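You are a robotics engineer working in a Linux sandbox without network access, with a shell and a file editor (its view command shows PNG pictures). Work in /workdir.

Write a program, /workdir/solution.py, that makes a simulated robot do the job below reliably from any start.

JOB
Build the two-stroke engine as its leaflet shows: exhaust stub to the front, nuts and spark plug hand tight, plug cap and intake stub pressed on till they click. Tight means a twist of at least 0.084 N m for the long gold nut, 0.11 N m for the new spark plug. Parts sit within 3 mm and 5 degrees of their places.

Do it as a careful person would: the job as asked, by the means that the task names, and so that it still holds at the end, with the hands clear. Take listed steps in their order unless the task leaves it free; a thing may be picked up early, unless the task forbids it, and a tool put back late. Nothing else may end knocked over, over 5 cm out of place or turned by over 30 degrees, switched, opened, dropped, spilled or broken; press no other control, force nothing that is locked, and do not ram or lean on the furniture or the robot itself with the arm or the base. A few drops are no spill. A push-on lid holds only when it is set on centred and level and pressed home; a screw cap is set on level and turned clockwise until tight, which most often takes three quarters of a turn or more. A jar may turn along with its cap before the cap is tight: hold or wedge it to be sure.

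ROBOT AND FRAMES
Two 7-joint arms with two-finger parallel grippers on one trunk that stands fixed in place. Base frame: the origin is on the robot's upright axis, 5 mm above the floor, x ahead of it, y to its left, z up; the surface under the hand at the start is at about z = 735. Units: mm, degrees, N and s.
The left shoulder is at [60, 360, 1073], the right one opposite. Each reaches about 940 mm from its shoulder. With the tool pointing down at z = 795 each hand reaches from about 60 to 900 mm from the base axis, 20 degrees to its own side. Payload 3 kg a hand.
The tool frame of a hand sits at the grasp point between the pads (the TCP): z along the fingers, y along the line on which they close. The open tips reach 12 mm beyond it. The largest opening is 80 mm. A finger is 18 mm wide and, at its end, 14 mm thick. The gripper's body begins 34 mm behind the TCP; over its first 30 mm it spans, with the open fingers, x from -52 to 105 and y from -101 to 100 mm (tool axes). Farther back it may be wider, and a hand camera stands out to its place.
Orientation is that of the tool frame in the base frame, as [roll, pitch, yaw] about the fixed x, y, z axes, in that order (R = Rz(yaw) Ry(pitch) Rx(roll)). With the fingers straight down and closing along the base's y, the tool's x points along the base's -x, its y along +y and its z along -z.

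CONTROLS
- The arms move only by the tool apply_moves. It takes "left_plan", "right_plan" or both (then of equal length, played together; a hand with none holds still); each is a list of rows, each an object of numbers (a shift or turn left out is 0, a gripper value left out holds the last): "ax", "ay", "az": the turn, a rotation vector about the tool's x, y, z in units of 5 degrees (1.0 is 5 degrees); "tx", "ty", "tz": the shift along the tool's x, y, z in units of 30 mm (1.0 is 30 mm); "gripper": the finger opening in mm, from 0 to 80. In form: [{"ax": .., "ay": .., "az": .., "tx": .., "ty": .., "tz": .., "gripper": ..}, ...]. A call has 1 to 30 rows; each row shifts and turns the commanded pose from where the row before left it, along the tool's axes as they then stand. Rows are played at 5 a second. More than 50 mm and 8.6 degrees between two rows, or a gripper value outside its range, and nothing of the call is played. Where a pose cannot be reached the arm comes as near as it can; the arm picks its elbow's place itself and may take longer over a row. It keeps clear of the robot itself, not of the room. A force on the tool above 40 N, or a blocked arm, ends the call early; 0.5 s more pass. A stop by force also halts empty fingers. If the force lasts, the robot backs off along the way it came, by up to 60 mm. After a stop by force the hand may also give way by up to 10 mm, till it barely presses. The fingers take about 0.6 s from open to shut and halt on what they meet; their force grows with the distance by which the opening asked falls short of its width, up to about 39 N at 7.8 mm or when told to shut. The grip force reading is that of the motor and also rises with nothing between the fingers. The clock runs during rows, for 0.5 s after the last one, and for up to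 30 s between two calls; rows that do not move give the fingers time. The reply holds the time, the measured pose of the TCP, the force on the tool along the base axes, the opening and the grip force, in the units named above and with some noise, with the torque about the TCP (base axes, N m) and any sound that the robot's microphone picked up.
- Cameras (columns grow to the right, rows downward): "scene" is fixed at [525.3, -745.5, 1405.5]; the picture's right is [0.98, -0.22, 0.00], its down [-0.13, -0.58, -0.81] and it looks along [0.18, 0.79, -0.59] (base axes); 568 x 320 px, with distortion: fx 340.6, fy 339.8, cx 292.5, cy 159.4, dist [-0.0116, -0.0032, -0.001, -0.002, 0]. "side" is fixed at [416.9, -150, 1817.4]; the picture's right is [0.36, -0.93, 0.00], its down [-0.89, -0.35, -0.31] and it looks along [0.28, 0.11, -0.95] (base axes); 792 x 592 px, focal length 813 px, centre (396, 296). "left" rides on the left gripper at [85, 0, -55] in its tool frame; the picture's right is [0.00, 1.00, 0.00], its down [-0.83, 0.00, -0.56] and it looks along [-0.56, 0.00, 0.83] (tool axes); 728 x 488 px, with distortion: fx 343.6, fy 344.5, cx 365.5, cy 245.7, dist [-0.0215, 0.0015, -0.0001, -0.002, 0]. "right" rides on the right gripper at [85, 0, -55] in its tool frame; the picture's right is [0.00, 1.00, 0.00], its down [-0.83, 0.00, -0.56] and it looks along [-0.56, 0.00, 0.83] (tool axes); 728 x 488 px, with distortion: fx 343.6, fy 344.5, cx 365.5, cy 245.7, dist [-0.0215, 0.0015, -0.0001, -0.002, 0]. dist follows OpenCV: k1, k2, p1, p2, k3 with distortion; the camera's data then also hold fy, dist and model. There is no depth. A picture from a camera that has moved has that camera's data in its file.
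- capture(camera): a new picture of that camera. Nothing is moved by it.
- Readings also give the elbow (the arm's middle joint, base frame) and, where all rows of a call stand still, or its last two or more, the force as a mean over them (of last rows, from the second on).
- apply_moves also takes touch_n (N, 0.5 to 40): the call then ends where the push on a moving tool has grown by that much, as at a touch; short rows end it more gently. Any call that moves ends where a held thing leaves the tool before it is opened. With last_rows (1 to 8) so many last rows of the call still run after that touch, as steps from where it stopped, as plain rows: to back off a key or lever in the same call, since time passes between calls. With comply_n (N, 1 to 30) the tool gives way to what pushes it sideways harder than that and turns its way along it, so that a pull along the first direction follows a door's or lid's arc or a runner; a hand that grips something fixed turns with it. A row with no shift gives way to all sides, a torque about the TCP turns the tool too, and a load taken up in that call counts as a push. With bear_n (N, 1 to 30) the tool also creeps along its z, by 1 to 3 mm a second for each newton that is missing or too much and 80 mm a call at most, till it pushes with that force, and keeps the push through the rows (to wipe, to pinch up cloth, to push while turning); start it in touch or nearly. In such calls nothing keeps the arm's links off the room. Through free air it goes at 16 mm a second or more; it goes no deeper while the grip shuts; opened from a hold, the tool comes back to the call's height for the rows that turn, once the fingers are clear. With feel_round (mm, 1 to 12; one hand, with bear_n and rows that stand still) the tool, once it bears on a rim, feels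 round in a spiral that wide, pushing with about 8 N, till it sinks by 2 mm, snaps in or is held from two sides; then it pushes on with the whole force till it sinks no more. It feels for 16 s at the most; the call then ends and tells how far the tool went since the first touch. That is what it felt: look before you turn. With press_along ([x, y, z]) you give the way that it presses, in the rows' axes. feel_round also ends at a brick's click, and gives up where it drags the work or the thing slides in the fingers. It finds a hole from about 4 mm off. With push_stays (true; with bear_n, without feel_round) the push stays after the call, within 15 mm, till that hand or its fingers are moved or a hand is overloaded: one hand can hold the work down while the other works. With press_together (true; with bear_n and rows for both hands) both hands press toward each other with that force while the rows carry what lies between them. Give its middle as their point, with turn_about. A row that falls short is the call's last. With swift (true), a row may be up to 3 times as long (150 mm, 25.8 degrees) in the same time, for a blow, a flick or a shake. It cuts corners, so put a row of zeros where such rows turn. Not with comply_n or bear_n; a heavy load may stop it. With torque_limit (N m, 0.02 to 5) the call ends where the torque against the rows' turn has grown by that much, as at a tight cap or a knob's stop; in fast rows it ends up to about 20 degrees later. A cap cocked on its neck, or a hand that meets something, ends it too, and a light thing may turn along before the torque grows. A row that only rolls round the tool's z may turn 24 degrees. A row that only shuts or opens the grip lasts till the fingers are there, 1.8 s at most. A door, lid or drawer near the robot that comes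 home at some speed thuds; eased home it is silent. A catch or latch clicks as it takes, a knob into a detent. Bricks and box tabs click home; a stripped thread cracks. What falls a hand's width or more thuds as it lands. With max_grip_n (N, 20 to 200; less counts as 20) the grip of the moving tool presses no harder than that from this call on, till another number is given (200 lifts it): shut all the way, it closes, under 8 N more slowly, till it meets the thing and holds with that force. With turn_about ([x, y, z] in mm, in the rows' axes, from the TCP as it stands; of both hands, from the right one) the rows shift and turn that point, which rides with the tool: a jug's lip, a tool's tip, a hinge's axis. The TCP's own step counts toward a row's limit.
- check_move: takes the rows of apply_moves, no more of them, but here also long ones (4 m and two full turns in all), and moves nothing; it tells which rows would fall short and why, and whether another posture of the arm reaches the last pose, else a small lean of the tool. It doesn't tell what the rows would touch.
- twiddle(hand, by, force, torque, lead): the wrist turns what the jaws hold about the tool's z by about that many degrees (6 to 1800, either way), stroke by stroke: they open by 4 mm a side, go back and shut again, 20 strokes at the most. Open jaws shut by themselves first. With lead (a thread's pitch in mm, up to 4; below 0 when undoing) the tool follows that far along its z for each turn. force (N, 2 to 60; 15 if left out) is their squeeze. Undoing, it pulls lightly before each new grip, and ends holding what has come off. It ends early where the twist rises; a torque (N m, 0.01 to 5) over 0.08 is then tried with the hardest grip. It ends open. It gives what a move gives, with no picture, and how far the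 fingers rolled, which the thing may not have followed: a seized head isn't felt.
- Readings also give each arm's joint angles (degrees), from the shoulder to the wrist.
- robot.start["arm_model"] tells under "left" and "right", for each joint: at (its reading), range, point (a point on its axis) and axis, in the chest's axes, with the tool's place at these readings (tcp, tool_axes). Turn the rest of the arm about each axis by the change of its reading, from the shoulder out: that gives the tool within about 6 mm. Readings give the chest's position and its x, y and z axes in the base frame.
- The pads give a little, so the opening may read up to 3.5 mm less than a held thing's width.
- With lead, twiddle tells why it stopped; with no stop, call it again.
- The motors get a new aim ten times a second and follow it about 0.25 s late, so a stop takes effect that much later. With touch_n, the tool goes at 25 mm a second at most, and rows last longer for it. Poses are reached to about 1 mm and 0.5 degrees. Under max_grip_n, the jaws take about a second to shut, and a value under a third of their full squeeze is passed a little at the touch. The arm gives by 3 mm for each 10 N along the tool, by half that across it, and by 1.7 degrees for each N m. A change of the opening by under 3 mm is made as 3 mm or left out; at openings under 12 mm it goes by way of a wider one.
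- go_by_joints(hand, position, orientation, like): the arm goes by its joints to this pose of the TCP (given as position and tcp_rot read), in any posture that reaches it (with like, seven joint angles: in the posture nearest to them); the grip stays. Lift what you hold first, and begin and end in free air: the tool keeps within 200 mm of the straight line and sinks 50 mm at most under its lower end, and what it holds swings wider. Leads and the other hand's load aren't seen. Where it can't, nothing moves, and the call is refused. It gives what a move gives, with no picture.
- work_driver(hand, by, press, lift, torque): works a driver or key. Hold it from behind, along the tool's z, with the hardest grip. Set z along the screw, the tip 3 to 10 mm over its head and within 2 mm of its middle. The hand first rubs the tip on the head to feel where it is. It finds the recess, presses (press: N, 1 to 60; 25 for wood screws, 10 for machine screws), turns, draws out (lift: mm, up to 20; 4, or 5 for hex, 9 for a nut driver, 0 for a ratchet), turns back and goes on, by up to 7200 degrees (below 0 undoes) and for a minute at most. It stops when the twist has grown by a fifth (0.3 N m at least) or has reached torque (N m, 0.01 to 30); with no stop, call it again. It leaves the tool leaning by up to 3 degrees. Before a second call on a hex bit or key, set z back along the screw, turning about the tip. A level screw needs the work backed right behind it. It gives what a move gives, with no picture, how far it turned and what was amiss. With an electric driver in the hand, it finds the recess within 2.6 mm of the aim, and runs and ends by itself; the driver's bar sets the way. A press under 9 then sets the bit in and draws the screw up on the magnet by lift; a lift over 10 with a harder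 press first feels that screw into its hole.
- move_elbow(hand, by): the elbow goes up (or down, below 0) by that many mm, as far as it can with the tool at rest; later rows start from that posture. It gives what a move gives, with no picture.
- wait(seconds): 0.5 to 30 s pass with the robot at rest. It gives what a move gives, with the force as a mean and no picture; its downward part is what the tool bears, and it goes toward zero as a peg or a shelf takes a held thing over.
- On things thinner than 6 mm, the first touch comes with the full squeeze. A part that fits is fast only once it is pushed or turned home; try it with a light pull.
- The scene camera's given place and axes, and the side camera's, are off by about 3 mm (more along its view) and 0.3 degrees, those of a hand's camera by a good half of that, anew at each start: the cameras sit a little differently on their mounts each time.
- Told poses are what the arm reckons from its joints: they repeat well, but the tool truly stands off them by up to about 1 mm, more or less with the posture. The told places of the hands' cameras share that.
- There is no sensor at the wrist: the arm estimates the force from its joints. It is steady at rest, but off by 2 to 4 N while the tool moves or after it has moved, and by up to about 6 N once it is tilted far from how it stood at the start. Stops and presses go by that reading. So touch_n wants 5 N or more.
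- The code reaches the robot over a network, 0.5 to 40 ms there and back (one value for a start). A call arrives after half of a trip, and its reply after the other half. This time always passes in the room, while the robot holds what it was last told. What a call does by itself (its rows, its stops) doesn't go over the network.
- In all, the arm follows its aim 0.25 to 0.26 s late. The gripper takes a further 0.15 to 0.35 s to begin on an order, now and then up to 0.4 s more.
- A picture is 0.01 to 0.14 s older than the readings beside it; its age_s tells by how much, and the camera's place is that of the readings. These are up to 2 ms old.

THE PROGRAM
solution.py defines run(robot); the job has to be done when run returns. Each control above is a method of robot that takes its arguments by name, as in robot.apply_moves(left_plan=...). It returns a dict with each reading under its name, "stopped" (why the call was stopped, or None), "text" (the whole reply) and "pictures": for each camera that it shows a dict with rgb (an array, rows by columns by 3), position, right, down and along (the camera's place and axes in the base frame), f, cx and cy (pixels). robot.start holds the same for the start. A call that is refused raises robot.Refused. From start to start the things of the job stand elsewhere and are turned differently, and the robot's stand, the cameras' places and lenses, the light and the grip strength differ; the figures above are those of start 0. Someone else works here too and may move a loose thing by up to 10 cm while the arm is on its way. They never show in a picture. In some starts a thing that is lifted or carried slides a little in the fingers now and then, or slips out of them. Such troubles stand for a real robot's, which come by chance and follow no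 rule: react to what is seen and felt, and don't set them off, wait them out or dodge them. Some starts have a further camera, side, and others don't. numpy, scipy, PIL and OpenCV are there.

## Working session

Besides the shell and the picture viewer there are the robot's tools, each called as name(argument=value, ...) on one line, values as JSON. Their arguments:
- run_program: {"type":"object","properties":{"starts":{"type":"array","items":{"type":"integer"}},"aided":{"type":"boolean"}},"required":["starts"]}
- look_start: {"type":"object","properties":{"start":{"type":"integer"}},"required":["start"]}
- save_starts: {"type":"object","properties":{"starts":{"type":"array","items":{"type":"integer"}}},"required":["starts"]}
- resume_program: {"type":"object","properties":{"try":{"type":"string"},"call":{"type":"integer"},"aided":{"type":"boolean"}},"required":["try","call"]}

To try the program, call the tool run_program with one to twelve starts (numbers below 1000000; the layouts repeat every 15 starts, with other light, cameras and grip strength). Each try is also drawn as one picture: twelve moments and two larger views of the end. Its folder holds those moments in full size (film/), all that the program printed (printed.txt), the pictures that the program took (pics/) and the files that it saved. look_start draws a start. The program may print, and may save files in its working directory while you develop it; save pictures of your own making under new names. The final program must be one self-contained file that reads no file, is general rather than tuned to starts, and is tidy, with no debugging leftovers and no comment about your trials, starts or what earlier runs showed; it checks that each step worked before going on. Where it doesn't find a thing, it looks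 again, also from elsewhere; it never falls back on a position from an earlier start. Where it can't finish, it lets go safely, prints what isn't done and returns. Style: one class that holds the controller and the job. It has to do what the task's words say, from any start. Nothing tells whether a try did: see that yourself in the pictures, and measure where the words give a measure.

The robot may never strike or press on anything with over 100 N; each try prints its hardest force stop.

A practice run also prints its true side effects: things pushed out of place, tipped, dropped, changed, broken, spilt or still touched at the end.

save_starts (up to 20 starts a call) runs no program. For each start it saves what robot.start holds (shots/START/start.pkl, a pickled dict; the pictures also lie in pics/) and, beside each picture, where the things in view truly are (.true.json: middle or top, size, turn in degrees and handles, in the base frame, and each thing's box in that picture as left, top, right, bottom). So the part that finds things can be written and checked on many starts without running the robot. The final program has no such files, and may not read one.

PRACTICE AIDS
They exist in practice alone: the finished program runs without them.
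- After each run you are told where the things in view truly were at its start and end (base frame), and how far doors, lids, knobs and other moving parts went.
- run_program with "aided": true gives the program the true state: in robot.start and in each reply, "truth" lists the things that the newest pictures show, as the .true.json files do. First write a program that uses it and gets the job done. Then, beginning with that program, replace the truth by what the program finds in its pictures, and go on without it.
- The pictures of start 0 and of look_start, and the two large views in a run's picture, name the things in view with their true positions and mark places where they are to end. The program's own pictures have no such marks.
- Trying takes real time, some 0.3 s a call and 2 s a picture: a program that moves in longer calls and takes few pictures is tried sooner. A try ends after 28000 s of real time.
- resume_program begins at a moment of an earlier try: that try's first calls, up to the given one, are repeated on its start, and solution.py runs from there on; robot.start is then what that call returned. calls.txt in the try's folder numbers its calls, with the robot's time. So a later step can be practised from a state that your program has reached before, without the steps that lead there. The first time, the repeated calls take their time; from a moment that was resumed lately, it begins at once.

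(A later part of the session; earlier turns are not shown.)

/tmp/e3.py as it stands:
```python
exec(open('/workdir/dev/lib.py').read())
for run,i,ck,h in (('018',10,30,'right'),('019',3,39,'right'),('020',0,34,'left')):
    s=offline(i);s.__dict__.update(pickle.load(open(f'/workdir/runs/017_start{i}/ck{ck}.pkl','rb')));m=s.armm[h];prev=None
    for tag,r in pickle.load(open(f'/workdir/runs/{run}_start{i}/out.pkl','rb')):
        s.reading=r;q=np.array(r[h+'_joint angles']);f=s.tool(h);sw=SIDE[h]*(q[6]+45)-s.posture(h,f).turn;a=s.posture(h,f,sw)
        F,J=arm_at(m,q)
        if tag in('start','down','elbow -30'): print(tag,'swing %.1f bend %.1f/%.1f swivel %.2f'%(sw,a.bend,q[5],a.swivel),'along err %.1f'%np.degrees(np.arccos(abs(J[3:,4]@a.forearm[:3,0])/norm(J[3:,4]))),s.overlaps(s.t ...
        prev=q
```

```bash
cd /workdir && cat src/40_kinds* src/55_survey*
```

```text
# ------------------------------------------------------------------- steps

ROUND = 15              # the step in which the turns of a round part are tried
LEANS = (0, 12, -12, 24, -24, 35, -35, 45, -45, 54, -54, 70, -70, 90, -90, 112, -112, 135, -135, 158, -158, 180)


def grip_at(width, zone, spot, opening, play=0.0, pitch=0.0, roll=0.0, offset=(0.0, 0.0, 0.0)):
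    """A way to hold a part that is so wide along a zone of points: tool poses in the part's frame.

    The pads take it at a spot, leaning by a pitch about their closing line; the spot could as well be turned by up to
    play degrees. A hand that is rolled or off centre as it closes (taking) pushes a light part into line (frame).
    """
    lean = twist(turn=(0, pitch, 0)) @ twist((-offset[0], 0, -PAD - offset[2]))
    return Record(width=width, zone=zone, spot=spot, opening=opening, play=play, frame=spot @ DOWN @ lean,
                  taking=spot @ DOWN @ twist(turn=(roll, 0, 0)) @ lean @ pose(y=-offset[1]),
                  cost=(min(abs(pitch), 54) / 18) ** 2 + (roll / 7) ** 2)


def grips(width, zone, height, spots=((0, 0, 0),), pitches=LEANS, rolls=(0,), spare=12.0, play=90.0):
    """The usual grips at a height and at spots (x, y, yaw), where a part is so wide between the heights of a zone."""
    return [grip_at(width, np.linspace((x, y, zone[0]), (x, y, zone[1]), 21), pose(x, y, height, yaw), width + spare,
                    play, pitch, roll) for pitch in pitches for roll in rolls for x, y, yaw in spots]


def end_grips(length, radius):
    """Grips of a lying part by its two ends."""
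    zone = np.linspace((-radius, 0, length / 2), (radius, 0, length / 2), 21)
    spot = pose(0, 0, length / 2, 90) @ twist(turn=(90, 0, 0))
    return [grip_at(length, zone, spot, length + 10, 4.0, pitch) for pitch in (0, 20, -20)]


def bite_of(zone):
    """How well the pads cover a grip's zone that is given in the tool's frame; 1 is ample."""
    length = norm(zone[..., -1, :] - zone[..., 0, :], axis=-1).max()
    inside = np.minimum(PAD_HALF - np.abs(zone[..., 0]), np.minimum(TIP - zone[..., 2], zone[..., 2] + 5))
    return (inside > min(1.5, length / 5)).mean(-1) * length / min(length, 10)


def kind(label, model, holds, period, base, seat, mouth, drop, tumbles=(), two_ended=False, squeeze=200,
         lead=None, thread=0.0, pressed=False, face=None):
    """A kind of part. It looks the same every period degrees, and if two-ended also upside down.

    Its foot belongs at the height seat on its base, and meets its guide at the height mouth. It may be let go
    up to drop mm above the seat, and screws on from there by thread mm. tumbles are the turns in which it can lie
    when it has fallen over. A flat ring shows its colour at the radius face.
    """
    likes = turns(period)
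    if two_ended:
        flip = twist(model.middle) @ twist(turn=(180, 0, 0)) @ pose(yaw=90 * (period == 180)) @ twist(-model.middle)
        likes = np.concatenate([likes, flip @ likes])
    rests = []
    for fallen in (twist(turn=turn) for turn in [(0, 0, 0), *tumbles]):
        yaws = turns(6)[:1 if period == ROUND else period // 6] if abs(fallen[2, 2]) > 0.9 else turns(12)
        rests.append(yaws[:15 if two_ended and period < 180 else None]
                     @ raised(fallen, -carry(fallen, model.skin)[:, 2].min() * (fallen[2, 2] < 1)))
    return Record(label=label, model=model, grips=holds, period=period, likes=likes, base=base, seat=seat, mouth=mouth,
                  drop=drop, rests=rests, squeeze=squeeze, lead=lead, thread=thread, pressed=pressed, face=face,
                  slides_down=two_ended and not lead, seat_turns=turns(ROUND if lead else period),
                  half_turns=likes[np.abs(likes[:, 0, 0]) > 0.99])


UPSIDE_DOWN = (180, 0, 0)
GASKET_GRIPS = grips(64, (0.5, 2.5), 4.5, [(0, 0, 0), (0, 0, 90)], LEANS[:7], play=4)
DOWEL_GRIPS = (grips(10.5, (0, 15), 11, pitches=(*LEANS[:15], 62, -62), rolls=(0, 12, -12), spare=10)
               + end_grips(15, 5.3))
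WASHER_GRIPS = grips(16.5, (0.5, 2.5), 5, pitches=LEANS[:11])
WASHER_GRIPS += [grip_at(16.5, WASHER_GRIPS[0].zone, pose(z=5), 28.5, 90, pitch, 0, (-5 * np.sign(pitch), 0, 0))
                 for pitch in (12, -12, 20, -20)]       # with the pads' lower corners
NUT_GRIPS = (grips(13, (0, 18), 12, [(0, 0, 30)], LEANS[:11]) + grips(14.5, (0, 18), 12, pitches=LEANS[7:15])
             + end_grips(18, 6.5))
PLUG_GRIPS = grips(11.2, (28, 55), 42, [(0, 0, 0), (0, 0, 30)], LEANS[:17], spare=16) + end_grips(65, 3)
REED_GRIPS = (grips(36, (24.7, 33), 31, play=4) + grips(42, (24.7, 33), 31, [(0, 0, 90)], play=4)
              + grips(50, (24.7, 33), 31, [(0, 0, 51.4), (0, 0, -51.4)], LEANS[:7], play=17))
BARREL_SPOTS = [(32.7 * x, 32.7 * y, 90 * x * x + flip)
                for flip in (0, 180) for x, y in ((1, 0), (-1, 0), (0, 1), (0, -1))]
KINDS = {
    "dowel": kind("dowel", DOWEL, DOWEL_GRIPS, ROUND,
                  "crankcase", DECK - 4.5, STUD_TOP, 95, [(0, 90, 0)], two_ended=True),
    "green": kind("green base gasket", BASE_GASKET, GASKET_GRIPS, 180,
                  "crankcase", DECK - 0.8, STUD_TOP, 95, two_ended=True, squeeze=20, face=26.5),
    "barrel": kind("cylinder barrel", BARREL, grips(26.5, (45, 61), 57, BARREL_SPOTS, LEANS[:5], play=1), 360,
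                   "crankcase", DECK + 2, STUD_TOP, 9),
    "copper": kind("copper head gasket", HEAD_GASKET, GASKET_GRIPS, 180,
                   "crankcase", DECK + 63.3, STUD_TOP, 32, two_ended=True, squeeze=20, face=26.5),
    "head": kind("head", HEAD, grips(34, (10, 25.5), 20, [(0, 0, 90)], LEANS[:7], spare=10, play=1), 180,
                 "crankcase", DECK + 64.5, STUD_TOP, 8),
    "washer": kind("washer", WASHER, WASHER_GRIPS, ROUND,
                   "crankcase", DECK + 91.1, STUD_TOP, 8, [(0, 90, 0)], two_ended=True, face=6.4),
    "nut": kind("long gold nut", NUT, NUT_GRIPS, 60,
                "crankcase", DECK + 100.3, STUD_TOP, 0, [(0, 90, 0)], two_ended=True, lead=1.0, thread=6.2),
    "plug": kind("spark plug", PLUG, PLUG_GRIPS, 60,
                 "head", 19, 25.7, 0, [(0, 90, 0), (0, 97, 0)], lead=1.25, thread=5.1),
    "cap": kind("plug cap", CAP, grips(20.6, (8, 42), 30) + end_grips(45.5, 8), ROUND,
                "plug", 37, 66, 0, [(0, 90, 0), UPSIDE_DOWN], pressed=True),
    "reed": kind("reed valve", REED, REED_GRIPS, 180,
                 "crankcase", INTAKE - 24, INTAKE, 8, [(56, 0, 0), (0, 72, 0), UPSIDE_DOWN]),
    "stub": kind("intake stub", STUB, grips(26.2, (11, 37), 27), ROUND,
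                 "reed", 28.2, 34, 0, [(0, 97, 0), UPSIDE_DOWN], pressed=True),
}

# The parts in the leaflet's order, each with its place on its base.
SEATS = {**{f"dowel {i + 1}": stud for i, stud in enumerate(DOWEL_STUDS)},
         "green": AXIS, "barrel": AXIS, "copper": AXIS, "head": AXIS,
         **{f"{name} {i + 1}": stud for name in ("washer", "nut") for i, stud in enumerate(STUDS)},
         "plug": AXIS, "cap": AXIS, "reed": POCKET, "stub": AXIS}

# The pegs, holes and rails that the kit's holders have for the parts.
HOLDERS = {"green": ("rack", (0, -55, 15.6)), "copper": ("rack", (0, 55, 15.6)),
           **{f"washer {i + 1}": ("board", (x, -40, 23)) for i, x in enumerate(PEGS)},
           **{f"nut {i + 1}": ("board", (x, -92, 14)) for i, x in enumerate(PEGS)},
           "plug": ("board", (25, 20, 6.5)), "cap": ("board", (72, 75, 14)),
           "stub": ("board", (0, 85, 8.7)), "reed": ("board", (-68, 85.2, 5))}

# How each fixture leans, on which side of the crankcase it is sought, and how far its edges are followed.
FIXTURES = {"leaflet": (LEAFLET, twist((0, 0, 5.5), (60, 0, 0)), (0, 210, 0), (24, 12, 6, 3)),
            "board": (BOARD, np.eye(4), (280, 30, 0), (6, 3, 2)),
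            "rack": (RACK, np.eye(4), (-330, 0, 0), (6, 3, 2))}


def kind_of(name):
    return KINDS[name.split()[0]]


    def sight(self, hand, point, heading, pitch, distance):
        """The tool pose that has a point in the middle of the hand's picture."""
        camera = self.camera_in_tool[hand]
        return pose(*point, heading) @ DOWN @ twist(turn=(0, pitch, 0)) @ twist(-carry(camera, UP * distance))

    def look_from(self, hand, frame):
        frame = self.within_reach(hand, frame)
        lift = self.lift_needed(self.terrain(), hand, frame, [80], AMPLE) + 18
        self.make_way_for(hand)
        self.travel(hand, self.within_reach(hand, raised(frame, max(0.0, lift))), gap=80)
        return self.look(hand)

    def look_at(self, point, distance, count, but=None):
        """Pictures of a point from several sides, by the hand that gets them most easily."""
        terrain, choices = self.terrain(but), []
        in_the_open = height_at(terrain(0), point) < point[2] + 40
        for hand in HANDS:
            frames = np.array([self.sight(hand, point, heading, pitch, distance * farther) for farther in (1, 1.5)
                               for heading in range(0, 360, 20) for pitch in (20, 5, -10, -25)])
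            frames = frames[np.isfinite(self.strain(hand, frames)) & (frames[:, 2, 3] > self.bench + 90)]
            rays = (frames @ self.camera_in_tool[hand])[:, :3, 3] - point
            lines = point + np.linspace(0.12, 1, 60)[:, None, None] * rays
            cost = (self.strain(hand, frames) / 2 + 4 * norm(rays, axis=1) / distance - 4 * unit(rays)[:, 2]
                    + norm(frames[:, :3, 0] - self.tool(hand)[:3, 0], axis=1) / 2
                    + 6 * in_the_open * (height_at(terrain(NEAR), lines) > lines[..., 2]).any(0)
                    + np.clip(self.lift_needed(terrain, hand, frames, [80], AMPLE) + 18, 0, 60) / 6)
            total, chosen = norm(self.tool(hand)[:3, 3] - point) / 250, []
            for _ in range(count * (len(frames) > 0)):
                best = cost.argmin()
                total += cost[best]
                chosen.append(frames[best])
                cost = cost + 10 * np.maximum(0, 0.6 - norm(unit(rays) - unit(rays[best]), axis=1))
            choices += [(total, hand, chosen)] * bool(chosen)
        _, hand, chosen = min(choices, key=lambda choice: choice[0], default=(0, None, []))
        return [self.look_from(hand, frame) for frame in chosen]

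    def tour(self, hand):
        """Pictures of one hand's half of the bench, and of the crankcase from several sides."""
        side, case = SIDE[hand], self.things["crankcase"].frame[:3, 3]
        stops = [((-130, 300 * side - 60, 0), 0, 18, 340), ((-130, 60 * side - 60, 0), 20, 18, 340),
                 ((0, 0, 110), -10, -20, 250), ((0, 0, 110), 85, -15, 250),
                 ((130, 80 * side - 60, 0), 130, 34, 380), ((130, 330 * side - 60, 0), 140, 34, 340),
                 ((0, 300 * side - 60, 0), 80, 10, 320)]
        return [self.look_from(hand, self.sight(hand, case + offset, -side * heading, pitch, distance))
                for offset, heading, pitch, distance in stops]

    # ---- finding things

    def register(self, name, thing, views=()):
        thing.names, self.things[name] = (name,), thing
        self.missing.pop(name, None)
        for view in views:
            view.blockers = [entry for entry in view.blockers if entry[0] != name] + [(name, thing.model, thing.frame)]

    def find_crankcase(self, views):
        found, frames = [], [pose(0, 0, self.bench, yaw) for yaw in range(-135, -44, 3)]
        for view in views:
            for _, frame in sightings(CRANKCASE, frames, [view], (700, 0), (300, 550), 3.5, 3):
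                found.append(guess(CRANKCASE, frame, [10, 10, 10, 0.003, 0.003, 5]))
                fit(found[-1:], [view], (8, 4, 2))
        return max((case for case in found if case.score > 0.68 and case.seen > 200),
                   key=lambda case: (case.score - 0.45) * case.seen, default=None)

    def find_fixture(self, name, views):
        """Find a holder or the leaflet near its usual place. A holder that was pushed has taken its parts along."""
        (model, lean, place, reaches), case = FIXTURES[name], self.things["crankcase"].frame
        frames = [pose(0, 0, self.bench, yaw_of(case) + yaw) @ lean for yaw in range(-39, 40, 3)]
        for view in views:
            view.blockers = [entry for entry in view.blockers if entry[0] != name]
        found = [resting(model, frame, [20, 20, 1, 0.003, 0.003, 5])
                 for _, frame in sightings(model, frames, views, carry(case, place)[:2], (220, 220), 2.5, 5)]
        for thing in found:
            fit([thing], views, reaches)
        if not (best := max((thing for thing in found if thing.score > 0.5), key=merit_of, default=None)):
            return
        for part, (holder, place) in HOLDERS.items():
            if holder == name and {part, name} <= set(self.things):
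                on_holder = inverse(self.things[name].frame) @ self.things[part].frame
                if norm(on_holder[:3, 3] - place) < 5:
                    self.things[part].frame = best.frame @ on_holder
        self.register(name, best, views)

    def match(self, name, frame, views, reaches=(5, 3, 2), sink=0.1, lean=LEVEL):
        """The named part, fitted to the views from a frame on, which may be off by about sink mm and lean degrees."""
        part = kind_of(name)
        spin = 0.01 if part.period == ROUND and abs(frame[2, 2]) > 0.999 else 4
        thing = resting(part.model, frame, [4, 4, sink, lean, lean, spin], (name,))
        fit([thing], best_views(views, thing, 4), reaches)
        thing.frame = raised(thing.frame, max(0.0, self.bench - carry(thing.frame, part.model.skin)[:, 2].min()))
        return thing

    def level_fits(self, name, views, centre, half):
        """Fits of the named part where it would rest level on the bench or on a known thing."""
        part, heights = kind_of(name), self.terrain()(0)
        tops = self.terrain(but="leaflet")(0)[::5, ::5]
        known_edges = KDTree(np.vstack([carry(thing.frame, thing.model.points) for thing in self.things.values()]))
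        cell = float(np.clip(part.model.radius / 18, 1.0, 2.5))

        def plausible(frame):
            nearby = shifted(frame, [(x, y, 0) for x in (-2, 2) for y in (-2, 2)])
            on_known_edges = np.mean(known_edges.query(carry(frame, part.model.points))[0] < 3)
            return np.abs(depth_in(heights, nearby, part.model.skin)).min() < 1.5 and on_known_edges < 0.6

        for rests, level in product(part.rests[:1 if part.face else None], np.unique(tops)):
            places = 5 * np.argwhere(tops == level) + MAP_CORNER
            places = places[(np.abs(places - centre) <= half).all(1)]
            if len(places) < 30:
                continue
            low, high = places.min(0), places.max(0)
            seen = sightings(part.model, raised(rests, level), views, (low + high) / 2, (high - low) / 2, cell, 40)
            for frame in [frame for score, frame in seen if score > 0.17 and plausible(frame)][:6]:
                thing = self.match(name, frame, views)
                if part.period >= 180 and thing.score > 0.45:
                    thing = max((self.match(name, thing.frame @ turn, views) for turn in turns(90)), key=merit_of)
                yield thing

    def odd_fits(self, name, views, oddness, centre, half, count):
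        """Fits of a part that may lie anyhow, at so many of the places where something unknown shows."""
        part, heights = kind_of(name), self.terrain(but=name)(0)
        model, chance = part.model, np.random.default_rng(0)
        points = chance.permutation(model.skin)[:150]
        grid = centre + np.dstack(np.mgrid[-half[0]:half[0]:2, -half[1]:half[1]:2])
        ground = cv2.GaussianBlur(oddness(np.dstack([grid, height_at(heights, grid) + 4])), (0, 0), model.radius / 4)
        ground -= 0.8 * cv2.GaussianBlur(ground, (0, 0), model.radius)
        peaks = (ground == cv2.dilate(ground, np.ones((9, 9)))) & (ground > 0.07)

        def tossed(frames, leans, scatter):
            steps = chance.normal(0, scatter, (len(frames), 6)) * np.r_[[model.radius / 4] * 3, 1, 1, 8]
            steps[:, 3:5] *= 2 * leans[:, None]
            frames = shifted(frames @ twist(model.middle), steps[:, :3])
            frames[:, :3, :3] = Rotation.from_rotvec(steps[:, 3:], degrees=True).as_matrix() @ frames[:, :3, :3]
            frames = frames @ twist(-model.middle)
            frames = raised(frames, depth_in(heights, frames, points))
            return frames, oddness(placed(frames, points)).mean(1)

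        def judged(frame, lean):
            return rescored(self.match(name, frame, views, (8, 4, 2), 0.3 + lean / 3, lean), oddness)

        for place in grid[peaks][np.argsort(-ground[peaks])[:count]]:
            frames = np.vstack([chance.choice(rests, 4800 // len(part.rests)) for rests in part.rests])
            leans = chance.choice([LEVEL, ASLANT], len(frames))
            frames, rates = tossed(shifted(frames, (*place, 0) - placed(frames, [model.middle])[:, 0]), leans, 1)
            best = np.argsort(-rates)[:60]
            frames, rates, leans = frames[best], rates[best], leans[best]
            for scatter in np.geomspace(0.6, 0.15, 60):
                trials, rated = tossed(frames, leans, scatter)
                frames[rated > rates], rates = trials[rated > rates], np.maximum(rated, rates)
            thing = max(map(judged, frames, leans), key=merit_of)
            spins = {60: (15, 30, 45), 180: (90,), 360: (90, 180, 270)}.get(part.period, ())
            yield max([thing] + [judged(thing.frame @ pose(yaw=spin), thing.slack[3]) for spin in spins], key=merit_of)

    def unclaimed(self, name, fits):
        """Those fits of a part that do not lie where another loose part is known to be."""
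        others = [thing for other, thing in self.things.items() if other in SEATS and other not in [name, *self.fitted]]
        return (thing for thing in fits if all(
            norm(middle_of(thing) - middle_of(other)) > min(thing.model.radius, other.model.radius) / 2
            for other in others))

    def likeliest(self, name, fits, views, centre, half, count):
        """The best few of some fits of a part and of those at whatever else stands out round a place."""
        oddness = oddness_in(views, name)
        fits = [rescored(thing, oddness) for thing in fits]
        fits += self.odd_fits(name, views, oddness, centre, half, 2 * count - 1)
        return [thing for thing in best_apart(self.unclaimed(name, fits), count) if thing.score > LIKELY]

    def spot(self, name, views, centre, half):
        """Find a part round a place, by a sure fit or else by a closer look. Tells whether it is found."""
        doubtful = []
        for thing in self.unclaimed(name, self.level_fits(name, views, centre, half)):
            if thing.score > SURE and thing.seen > len(thing.model.points) and abs(thing.frame[2, 2]) > 0.9999:
                self.register(name, thing, views)
                return True
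            doubtful.append(thing)
        for thing in self.likeliest(name, doubtful, views, centre, half, 4):
            closer = self.look_at(middle_of(thing), 190, 2)
            again = self.match(name, thing.frame, closer, (8, 4, 2), *thing.slack[2:4])
            for best in self.likeliest(name, [again], closer, middle_of(thing)[:2], [thing.model.radius + 15] * 2, 1):
                if best.score > FOUND:
                    self.register(name, best, views)
                    return True
        return False

    def on_its_holder(self, name, views):
        """Find a part at the place that the kit has for it. Tells whether it is there."""
        holder, place = HOLDERS.get(name, (None, None))
        if holder in self.things:
            thing = self.match(name, self.things[holder].frame @ pose(*place), views)
            if LIKELY < thing.score <= FOUND:
                thing = self.match(name, thing.expected, self.look_at(middle_of(thing), 190, 2))
            if thing.score > FOUND and thing.seen > len(thing.model.points) / 2:
                self.register(name, thing, views)
        return name in self.things

    def search(self, name):
        """Find a part that is not where it was: round that place first, then on the whole bench."""
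        place, case = self.missing[name], self.things["crankcase"].frame[:2, 3]
        if place is not None:
            if self.spot(name, self.look_at(np.append(place[:2], self.bench), 330, 3), place[:2], (190, 190)):
                return
        views = self.tour("left") + self.tour("right")
        if name in HOLDERS:
            self.find_fixture(HOLDERS[name][0], views)
        if not (self.on_its_holder(name, views) or self.spot(name, views, case - (50, 50), (400, 600))):
            raise Setback("it could not be found")

    def survey(self):
        """Find the crankcase, true up the hand cameras on it, and find all the rest round it."""
        views = [self.look(hand, self.robot.start["pictures"][hand]) for hand in HANDS]
        case = self.find_crankcase(views)
        for hand, out in product(HANDS, (150, 400)):
            high = pose(480, out * SIDE[hand], self.bench + 390) @ DOWN
            case = case or self.find_crankcase([self.look_from(hand, high)])
        if case is None:
            raise Setback("the crankcase could not be found")
        self.register("crankcase", case, views)
        self.bench = case.frame[2, 3]
        self.register("leaflet", guess(BEHIND_CRANKCASE, case.frame, np.ones(6)))
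        views += self.tour("left") + self.tour("right")
        mounts = [self.mounts[hand] for hand in HANDS]
        fit([case], views, (12, 7, 4), mounts)
        self.bench = case.frame[2, 3]
        for view in views:
            view.blockers = view.blockers[:1] + [("crankcase", CRANKCASE, case.frame)]
        for name in FIXTURES:
            self.find_fixture(name, views)
        fit([self.things[name] for name in ("crankcase", "board", "rack") if name in self.things],
            views, (3, 2, 2), mounts + [view.sway for view in views])
        self.bench = case.frame[2, 3]
        self.missing = dict.fromkeys(SEATS)
        strays = [name for name in SEATS if not self.on_its_holder(name, views)]
        for name in sorted(strays, key=lambda name: -kind_of(name).model.radius):
            self.spot(name, views, case.frame[:2, 3] - (0, 50), (350, 520))
```

```bash
cd /workdir && cat dev/devmix.py dev/opt.py dev/j1.py dev/e3.py; cat dev/lg.sh; cat dev/ck.py; ls runs | tail -15
```

```text
import pickle, time, json, os, traceback
np.set_printoptions(precision=2, suppress=True, linewidth=200)
_LOG = open('log.txt', 'w', buffering=1)
def log(*a): print(*a, file=_LOG)
def fs(f): return f'{f[:3,3]} r{rotvec(f)}'
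def show(t): return f'{t.frame[:3,3]} yaw {yaw_of(t.frame):.2f} tilt {tilt_of(t.frame):.2f} score {t.score:.2f} n {t.seen}'
class Dev(EngineBuilder):
    ncall = 0; truth = (); verbose = True
    def call(self, control, **a):
        r = super().call(control, **a); self.ncall += 1
        if r.get('truth'): self.truth = r['truth']
        if control == 'capture': self.pic = r['text'].strip(); return r
        h = a.get('hand') or ('left' if 'left_plan' in a else 'right')
        ex = [t[:330] for t in r['text'].split('\n') if not t.startswith(('left_', 'right_', 'clock', 'chest', 'right joints', 'left joints', 'stops so far', 'hardest press'))]
        opt = {k: v for k, v in a.items() if not k.endswith('_plan') and k not in ('hand', 'position', 'orientation', 'like')}
        if control == 'go_by_joints': log(f'  #{self.ncall} joints {h}', np.round(a['like']), np.round(np.array(r[h + '_joint angles']) - a['like']))
        if ex or (self.verbose and opt and list(opt)!=['touch_n']):
            log(f'  #{self.ncall} {control} {h} {opt} p{r.get(h+"_position")} F{r.get(h+"_force")} gap {r.get(h+"_finger_gap")}/{r.get(h+"_finger_force")}', ' | '.join(ex).replace("the force on the tool changed by as much as was asked; the commanded pose now lies on the row's line, as far along as the tool got", 'TOUCH'))
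        return r
    def tr(self, word):
        return [(t['centre'], t['yaw'], t['tilt']) for t in self.truth if word in t['name']]
    def save(self, tag):
        log(f'CHECKPOINT {tag} call {self.ncall} clock {self.reading["clock"]}')
        pickle.dump({k: v for k, v in self.__dict__.items() if k not in ('robot', 'reading')}, open(f'ck{self.ncall}.pkl', 'wb'))
    def restore(self, path):
        self.__dict__.update(pickle.load(open(path, 'rb')))
RESUME=None;UPTO=None;ONLY=None

def wrapm(name, after):
    old = getattr(EngineBuilder, name)
    def new(s, *a, **k):
        t0 = time.process_time(); r = old(s, *a, **k); s.dt = time.process_time() - t0
        after(s, r, *a, **k); return r
    setattr(Dev, name, new)
def rel(s, f): return fs(inverse(s.things['crankcase'].frame) @ f)
def ttilt(f): return f'{np.degrees(np.arccos(min(1,-f[2,2]))):.0f}'
def real_wrist(s, w):
    return f"turn err {SIDE[w.hand] * (s.reading[w.hand + '_joint angles'][6] + 45) - s.posture(w.hand, s.tool(w.hand), w.swivel).turn:.1f}"
def dway(s, r, n):
    f = r.like @ r.tool; a = s.posture(r.hand, f, r.swivel)
    return f'{r.hand} c{r.cost:.0f} det{r.detour} tilt {ttilt(f)} grip {ttilt(r.grip.frame)} w{r.grip.width} yaw {yaw_of(f):.0f} turn {a.turn:.0f} span {a.span:.0f} open {r.grip.opening:.0f}' + f' CRAMPED swivel {r.swivel:.0f}' * bool(r.cramped)
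wrapm('next_way', lambda s, r, n, *a, **k: log('PLAN', n, r and dway(s, r, n), f'{s.dt:.0f}s'))
wrapm('approach', lambda s, r, n, w: log(' at', show(s.things[n]), real_wrist(s, w) if w.cost > 8 else ''))
wrapm('check_hold', lambda s, r: log(f' hold #{s.ncall}', fs(DOWN @ s.load().frame), f'{s.load().score:.2f}/{s.load().seen}', 'firm' if s.load().slack[0] < .05 else 'LOOSE', s.gap(s.hand)))
wrapm('line_up', lambda s, r, *a: log(' line_up', r and (rel(s, r.frame), f'drop {r.drop:.1f}')))
wrapm('lower', lambda s, r, f, hs, e: log(f' lower {r} {e:.1f}', fs(inverse(f) @ s.tool(s.hand) @ s.load().frame)))
wrapm('on_guide', lambda s, r, n, v, *a, **k: log(f' guide #{s.ncall} h {r.height:.1f}', rel(s, r.frame), f'{r.score:.2f}/{r.seen}'))
wrapm('ring_shows', lambda s, r, n, v: log(f' ring #{s.ncall}', r, colour_of(v, s.seat_of(n).frames[0], kind_of(n).face, n), s.colours[n], colour_of(v, raised(s.things['head'].frame, 23.7), 10.5, n) if 'head' in s.fitted else ''))
wrapm('work_in', lambda s, r, n: log(' worked', [(round(c[2] - s.bench - 7.5, 1), t) for c, _, t in s.tr('dowel')]))
wrapm('spot', lambda s, r, n, *a, **k: True and log(f' spot #{s.ncall}', n, r and show(s.things[n])))
wrapm('survey', lambda s, r: s.save('survey'))
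_print = print
def print(*a, **k):
    _print(*a, **k)
    if 'file' not in k: log('PRINT', *a)
def _install(s, n):
    s.save(n); log(time.ctime())
    return EngineBuilder.install(s, n)
Dev.install = _install
def _lose(s, n, *a):
    log(f' LOSE #{s.ncall}', n, a[0], s.tr(kind_of(n).label.split()[-1])); EngineBuilder.lose(s, n, *a)
Dev.lose = _lose
def _search(s, n):
    s.nsearch = getattr(s, 'nsearch', 0)
    if s.nsearch >= 2: raise RuntimeError('search failed twice')
    s.save('search')
    try: EngineBuilder.search(s, n)
    except Setback: s.nsearch += 1; raise
    finally: log(' TRUE', s.tr(kind_of(n).label.split()[-1]))
Dev.search = _search
def run(robot):
    s = Dev(robot)
    try:
        if RESUME:
            s.restore(RESUME)
            for n in list(SEATS)[len(s.fitted):UPTO]: s.install(n)
        else:
            s.read_start(); s.survey(); s.clear_the_engine()
            for n in ONLY or list(SEATS)[:UPTO]: s.install(n)
    except Exception as e: log(traceback.format_exc()); print('FAILED', repr(e))
    for h in HANDS: s.park(h)
    print('fitted', len(s.fitted))

def run(robot):
    s = Dev(robot); s.restore('/workdir/runs/023_start4/ck128.pkl')
    old = s.seat_of
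    def seat_of(n):
        g = old(n); g.least_drop = 0.0; return g
    Dev.seat_of = lambda s, n: seat_of(n)
    Dev.search = lambda s, n: 1 / 0
    try: s.place('green')
    except Exception as e: log(traceback.format_exc()); print('FAILED', repr(e))
    print(s.tr('green'), s.tr('dowel'))
#!/bin/bash
# lg.sh RUN START from to : log between checkpoints
sed -n "/CHECKPOINT $3/,/CHECKPOINT ${4:-zzz}/p" /workdir/runs/$1_start$2/log.txt | grep -v "^Mon\|^Tue\|max_grip_n" | sed -E "s/, 'press_along': \[[^]]*\]//; s/ +/ /g; s/\[ /[/g; s/ \]/]/g; s/apply_moves //; s/; the commanded pose is now the measured one//; s/stopped in row/row/; s/ \((left|right) hand\)//; s/'//g" | cut -c1-${W:-210}
exec(open('/workdir/dev/lib.py').read())
sys.path.insert(0,"/workdir/dev")
from pm import picmap
def restored(run,start,ck):
    s=offline(int(start)%15);s.__dict__.update({k:v for k,v in pickle.load(open(f'/workdir/runs/{run}_start{start}/ck{ck}.pkl','rb')).items() if k not in('shoulder','models')})
    P=picmap(run,start)[0]
    def view(n,gap=80):
        h=P[n].split('_')[-1][:-4];s.reading=dict(s.reading);s.reading[h+'_finger_gap']=gap
        return s.look(h,picture(P[n]))
    s.view=view
    for n,t in s.things.items():
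        t.model=kind_of(n).model if n in SEATS else {'crankcase':CRANKCASE,'board':BOARD,'rack':RACK}.get(n,t.model)
    return s
030_start7
030_start8
030_start9
031_start0
031_start1
031_start11
031_start12
031_start13
031_start14
031_start16
031_start2
031_start4
031_start42
031_start6
031_start8
```

```bash
cd /workdir && dev/lg.sh 031 1 "dowel 1" | head -120
```

```text
CHECKPOINT dowel 1 call 60 clock 122.8
PLAN dowel 1 right c1 det0 tilt 12 grip 12 w10.5 yaw -165 turn -21 span 664 open 20 0s
 at [836.78 -403.93 730.04] yaw 15.00 tilt 0.00 score 0.76 n 313 
 hold #72 [-2.51 0. -15.49] r[-0. 12. 0.] 0.80/54 firm 9.8
 #74 joints right [-4. 53. 0. 77. 6. 39. -23.] [-0. 0. 0. -0. -1. 0. 0.]
 hold #78 [-2.51 0.1 -15.49] r[-0. 12. 0.] 0.71/54 firm 9.8
 hold #86 [-2.51 0.06 -15.48] r[-0. 12. 0.] 0.72/54 firm 9.8
 line_up ([27.71 29.05 87.09] r[0. 0. 104.91], drop 60.7)
 lower True 101.0 [0.21 -0.58 61.16] r[-0.21 0.1 0.23]
 guide #92 h 5.0 [28.48 28.03 92.53] r[1.13 0.5 0.] 0.77/93
 at [707.84 -23.8 817.89] yaw -64.88 tilt 0.00 score 0.77 n 93 turn err -4.4
 #103 right {bear_n: 12} p[710.6, -27.9, 835.8] F[-3.9, -2.4, 10.6] gap 9.6/41.9 
 worked [(np.float64(0.1), 0), (np.float64(88.1), 0)]
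CHECKPOINT dowel 2 call 106 clock 189.4
PLAN dowel 2 right c30 det1 tilt 38 grip 38 w10.5 yaw 2 turn 133 span 717 open 80 CRAMPED swivel 10 5s
PLAN dowel 2 right c15 det1 tilt 39 grip 39 w10.5 yaw -7 turn 113 span 717 open 28 CRAMPED swivel -0 5s
PLAN cap right c9 det1 tilt 12 grip 12 w20.6 yaw 179 turn -51 span 681 open 33 0s
 at [861.9 -314.16 744.98] yaw -1.30 tilt 0.01 score 0.81 n 345 turn err -0.3
 hold #119 [-6.18 0.1 -34.31] r[0.01 11.91 -0.] 0.92/87 firm 20.8
 #123 joints right [49. 34. -2. 106. 18. 32. -57.] [-0. 0. 0. -0. -0. 0. 0.]
 hold #125 [-6.17 0.17 -34.32] r[0.02 11.9 -0.] 0.87/84 firm 20.6
 hold #128 [-6.19 0.18 -34.33] r[0.03 11.91 -0.] 0.83/84 firm 20.6
 line_up ([-160. -135. 0.] r[-0. -0. 169.88], drop 0.0)
 #129 right {touch_n: 6} p[514.5, 132.0, 765.8] F[-1.5, -0.3, 1.0] gap 20.6/42.4 row 4: TOUCH
 lower True 8.0 [0.38 -0.03 0.53] r[-0.07 0.01 0.18]
PLAN dowel 2 right c15 det1 tilt 40 grip 40 w10.5 yaw -6 turn 111 span 717 open 27 CRAMPED swivel -0 5s
 at [943. -315.18 730.04] yaw 173.72 tilt 0.05 score 0.83 n 304 turn err -1.2
 hold #149 [7.1 -0.07 -16.59] r[0. -39.11 0.] 0.83/50 firm 9.2
 #152 joints right [7. 38. -0. 100. 4. 81. 5.] [0. -0. 0. 0. -0. -0. 0.]
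 hold #154 [7.1 0.19 -16.6] r[-0. -39.11 -0.] 0.69/50 firm 9.2
 hold #157 [7.09 0.28 -16.6] r[-0. -39.11 -0.] 0.76/50 firm 9.2
 line_up ([260. -160. -0.] r[0. -0. 79.88], drop 0.0)
 #158 right {touch_n: 6} p[568.7, -285.0, 747.5] F[0.8, 0.7, 0.2] gap 9.2/41.7 row 4: TOUCH
 lower True 8.0 [0.17 0.55 -0.23] r[0.15 0.09 -0.03]
PLAN dowel 2 right c1 det0 tilt 12 grip 12 w10.5 yaw -165 turn -41 span 479 open 20 0s
 at [564.05 -284.52 730.04] yaw 15.00 tilt 0.00 score 0.86 n 312 
 hold #174 [3.3 -0.23 -15.55] r[-0. -12.15 -0.] 0.46/55 firm 9.8
 #176 right {} p[550.1, -110.7, 856.4] F[0.9, -0.9, -0.3] gap 0.0/31.1 heard: thud | row 11: the held thing left the tool
 LOSE #176 dowel 2 [550.1 -110.7 856.4] [([639.0, -170.0, 735.0], 125.0, 90), ([709.0, -24.0, 826.0], -116.0, 0)]
PRINT The dowel: it slipped out of the fingers.
CHECKPOINT search call 176 clock 293.2
 #192 joints right [15. 25. 0. 125. 18. 24. -61.] [0. 0. -0. -0. 0. 0. 0.]
 spot #210 dowel 2 False
 #225 joints left [21. 23. -0. 104. 18. 48. -75.] [-1. 0. 1. -0. -1. 0. 0.]
 #237 joints right [-25. -33. -0. 136. -0. 77. -10.] [1. 0. -1. -0. -0. 0. 0.]
 #248 joints right [21. 22. 0. 105. 18. 47. -76.] [-0. -0. 0. 0. -0. -0. 0.]
 #262 joints left [-25. -33. 0. 136. 0. 77. -10.] [0. -0. -0. 0. -0. -0. 0.]
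 spot #268 dowel 2 [597.37 438.67 734.73] yaw 2.24 tilt 29.97 score 0.56 n 182
 TRUE [([639.0, -170.0, 735.0], 125.0, 90), ([709.0, -24.0, 826.0], -116.0, 0)]
PLAN dowel 2 left c1 det0 tilt 30 grip 0 w10.5 yaw -62 turn 86 span 479 open 20 0s
 #274 left {touch_n: 7} p[590.3, 449.2, 763.2] F[-1.2, 1.6, 2.9] gap 20.4/0.1 row 4: TOUCH
PRINT The dowel: the hand could not get at it.
PLAN dowel 2 left c2 det0 tilt 26 grip 12 w10.5 yaw -93 turn 63 span 476 open 20 0s
PRINT The dowel: it was not quite where it had been seen.
PLAN dowel 2 left c2 det0 tilt 53 grip 12 w10.5 yaw -80 turn 67 span 512 open 20 0s
PRINT The dowel: it was not quite where it had been seen.
PLAN dowel 2 left c7 det0 tilt 54 grip 35 w10.5 yaw -90 turn 67 span 532 open 20 0s
 #292 left {touch_n: 7} p[594.3, 441.0, 774.0] F[-0.4, 2.6, 1.5] gap 20.4/0.0 row 2: TOUCH
PRINT The dowel: the hand could not get at it.
PLAN dowel 2 left c9 det0 tilt 47 grip 45 w10.5 yaw 107 turn 28 span 505 open 20 0s
 #299 left {touch_n: 7} p[596.4, 425.6, 758.5] F[0.7, 1.4, 0.3] gap 20.4/0.1 row 6: TOUCH
PRINT The dowel: the hand could not get at it.
PLAN dowel 2 left c11 det0 tilt 29 grip 62 w10.5 yaw 105 turn -84 span 507 open 20 1s
 #302 joints left [-13. 26. -2. 121. 40. 49. -123.] [1. 0. -1. -0. 0. 0. -0.]
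 #307 left {touch_n: 7} p[597.0, 441.8, 758.3] F[0.6, 0.4, 2.4] gap 20.4/0.5 row 6: TOUCH
PRINT The dowel: the hand could not get at it.
Traceback (most recent call last):
 File "solution.py", line 1946, in run
 for n in ONLY or list(SEATS)[:UPTO]: s.install(n)
 ~~~~~~~~~^^^
 File "solution.py", line 1925, in _install
 return EngineBuilder.install(s, n)
 ~~~~~~~~~~~~~~~~~~~~~^^^^^^
 File "solution.py", line 1837, in install
 self.persist(self.place, name)
 ~~~~~~~~~~~~^^^^^^^^^^^^^^^^^^
 File "solution.py", line 1830, in persist
 return step(name)
 File "solution.py", line 1763, in place
 if not any(self.bring(name, seat) for _ in range(5)):
 ~~~^^^^^^^^^^^^^^^^^^^^^^^^^^^^^^^^^^^^^^^^^^
 File "solution.py", line 1763, in <genexpr>
 if not any(self.bring(name, seat) for _ in range(5)):
 ~~~~~~~~~~^^^^^^^^^^^^
 File "solution.py", line 1744, in bring
 self.take(name, way)
 ~~~~~~~~~^^^^^^^^^^^
 File "solution.py", line 1548, in take
 view = self.approach(name, way)
 File "solution.py", line 1899, in new
 t0 = time.process_time(); r = old(s, *a, **k); s.dt = time.process_time() - t0
 ~~~^^^^^^^^^^^^
 File "solution.py", line 1538, in approach
 raise Setback("the hand could not get at it")
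<run_path>.Setback: the hand could not get at it

PRINT FAILED Setback(the hand could not get at it)
PRINT fitted 1
```

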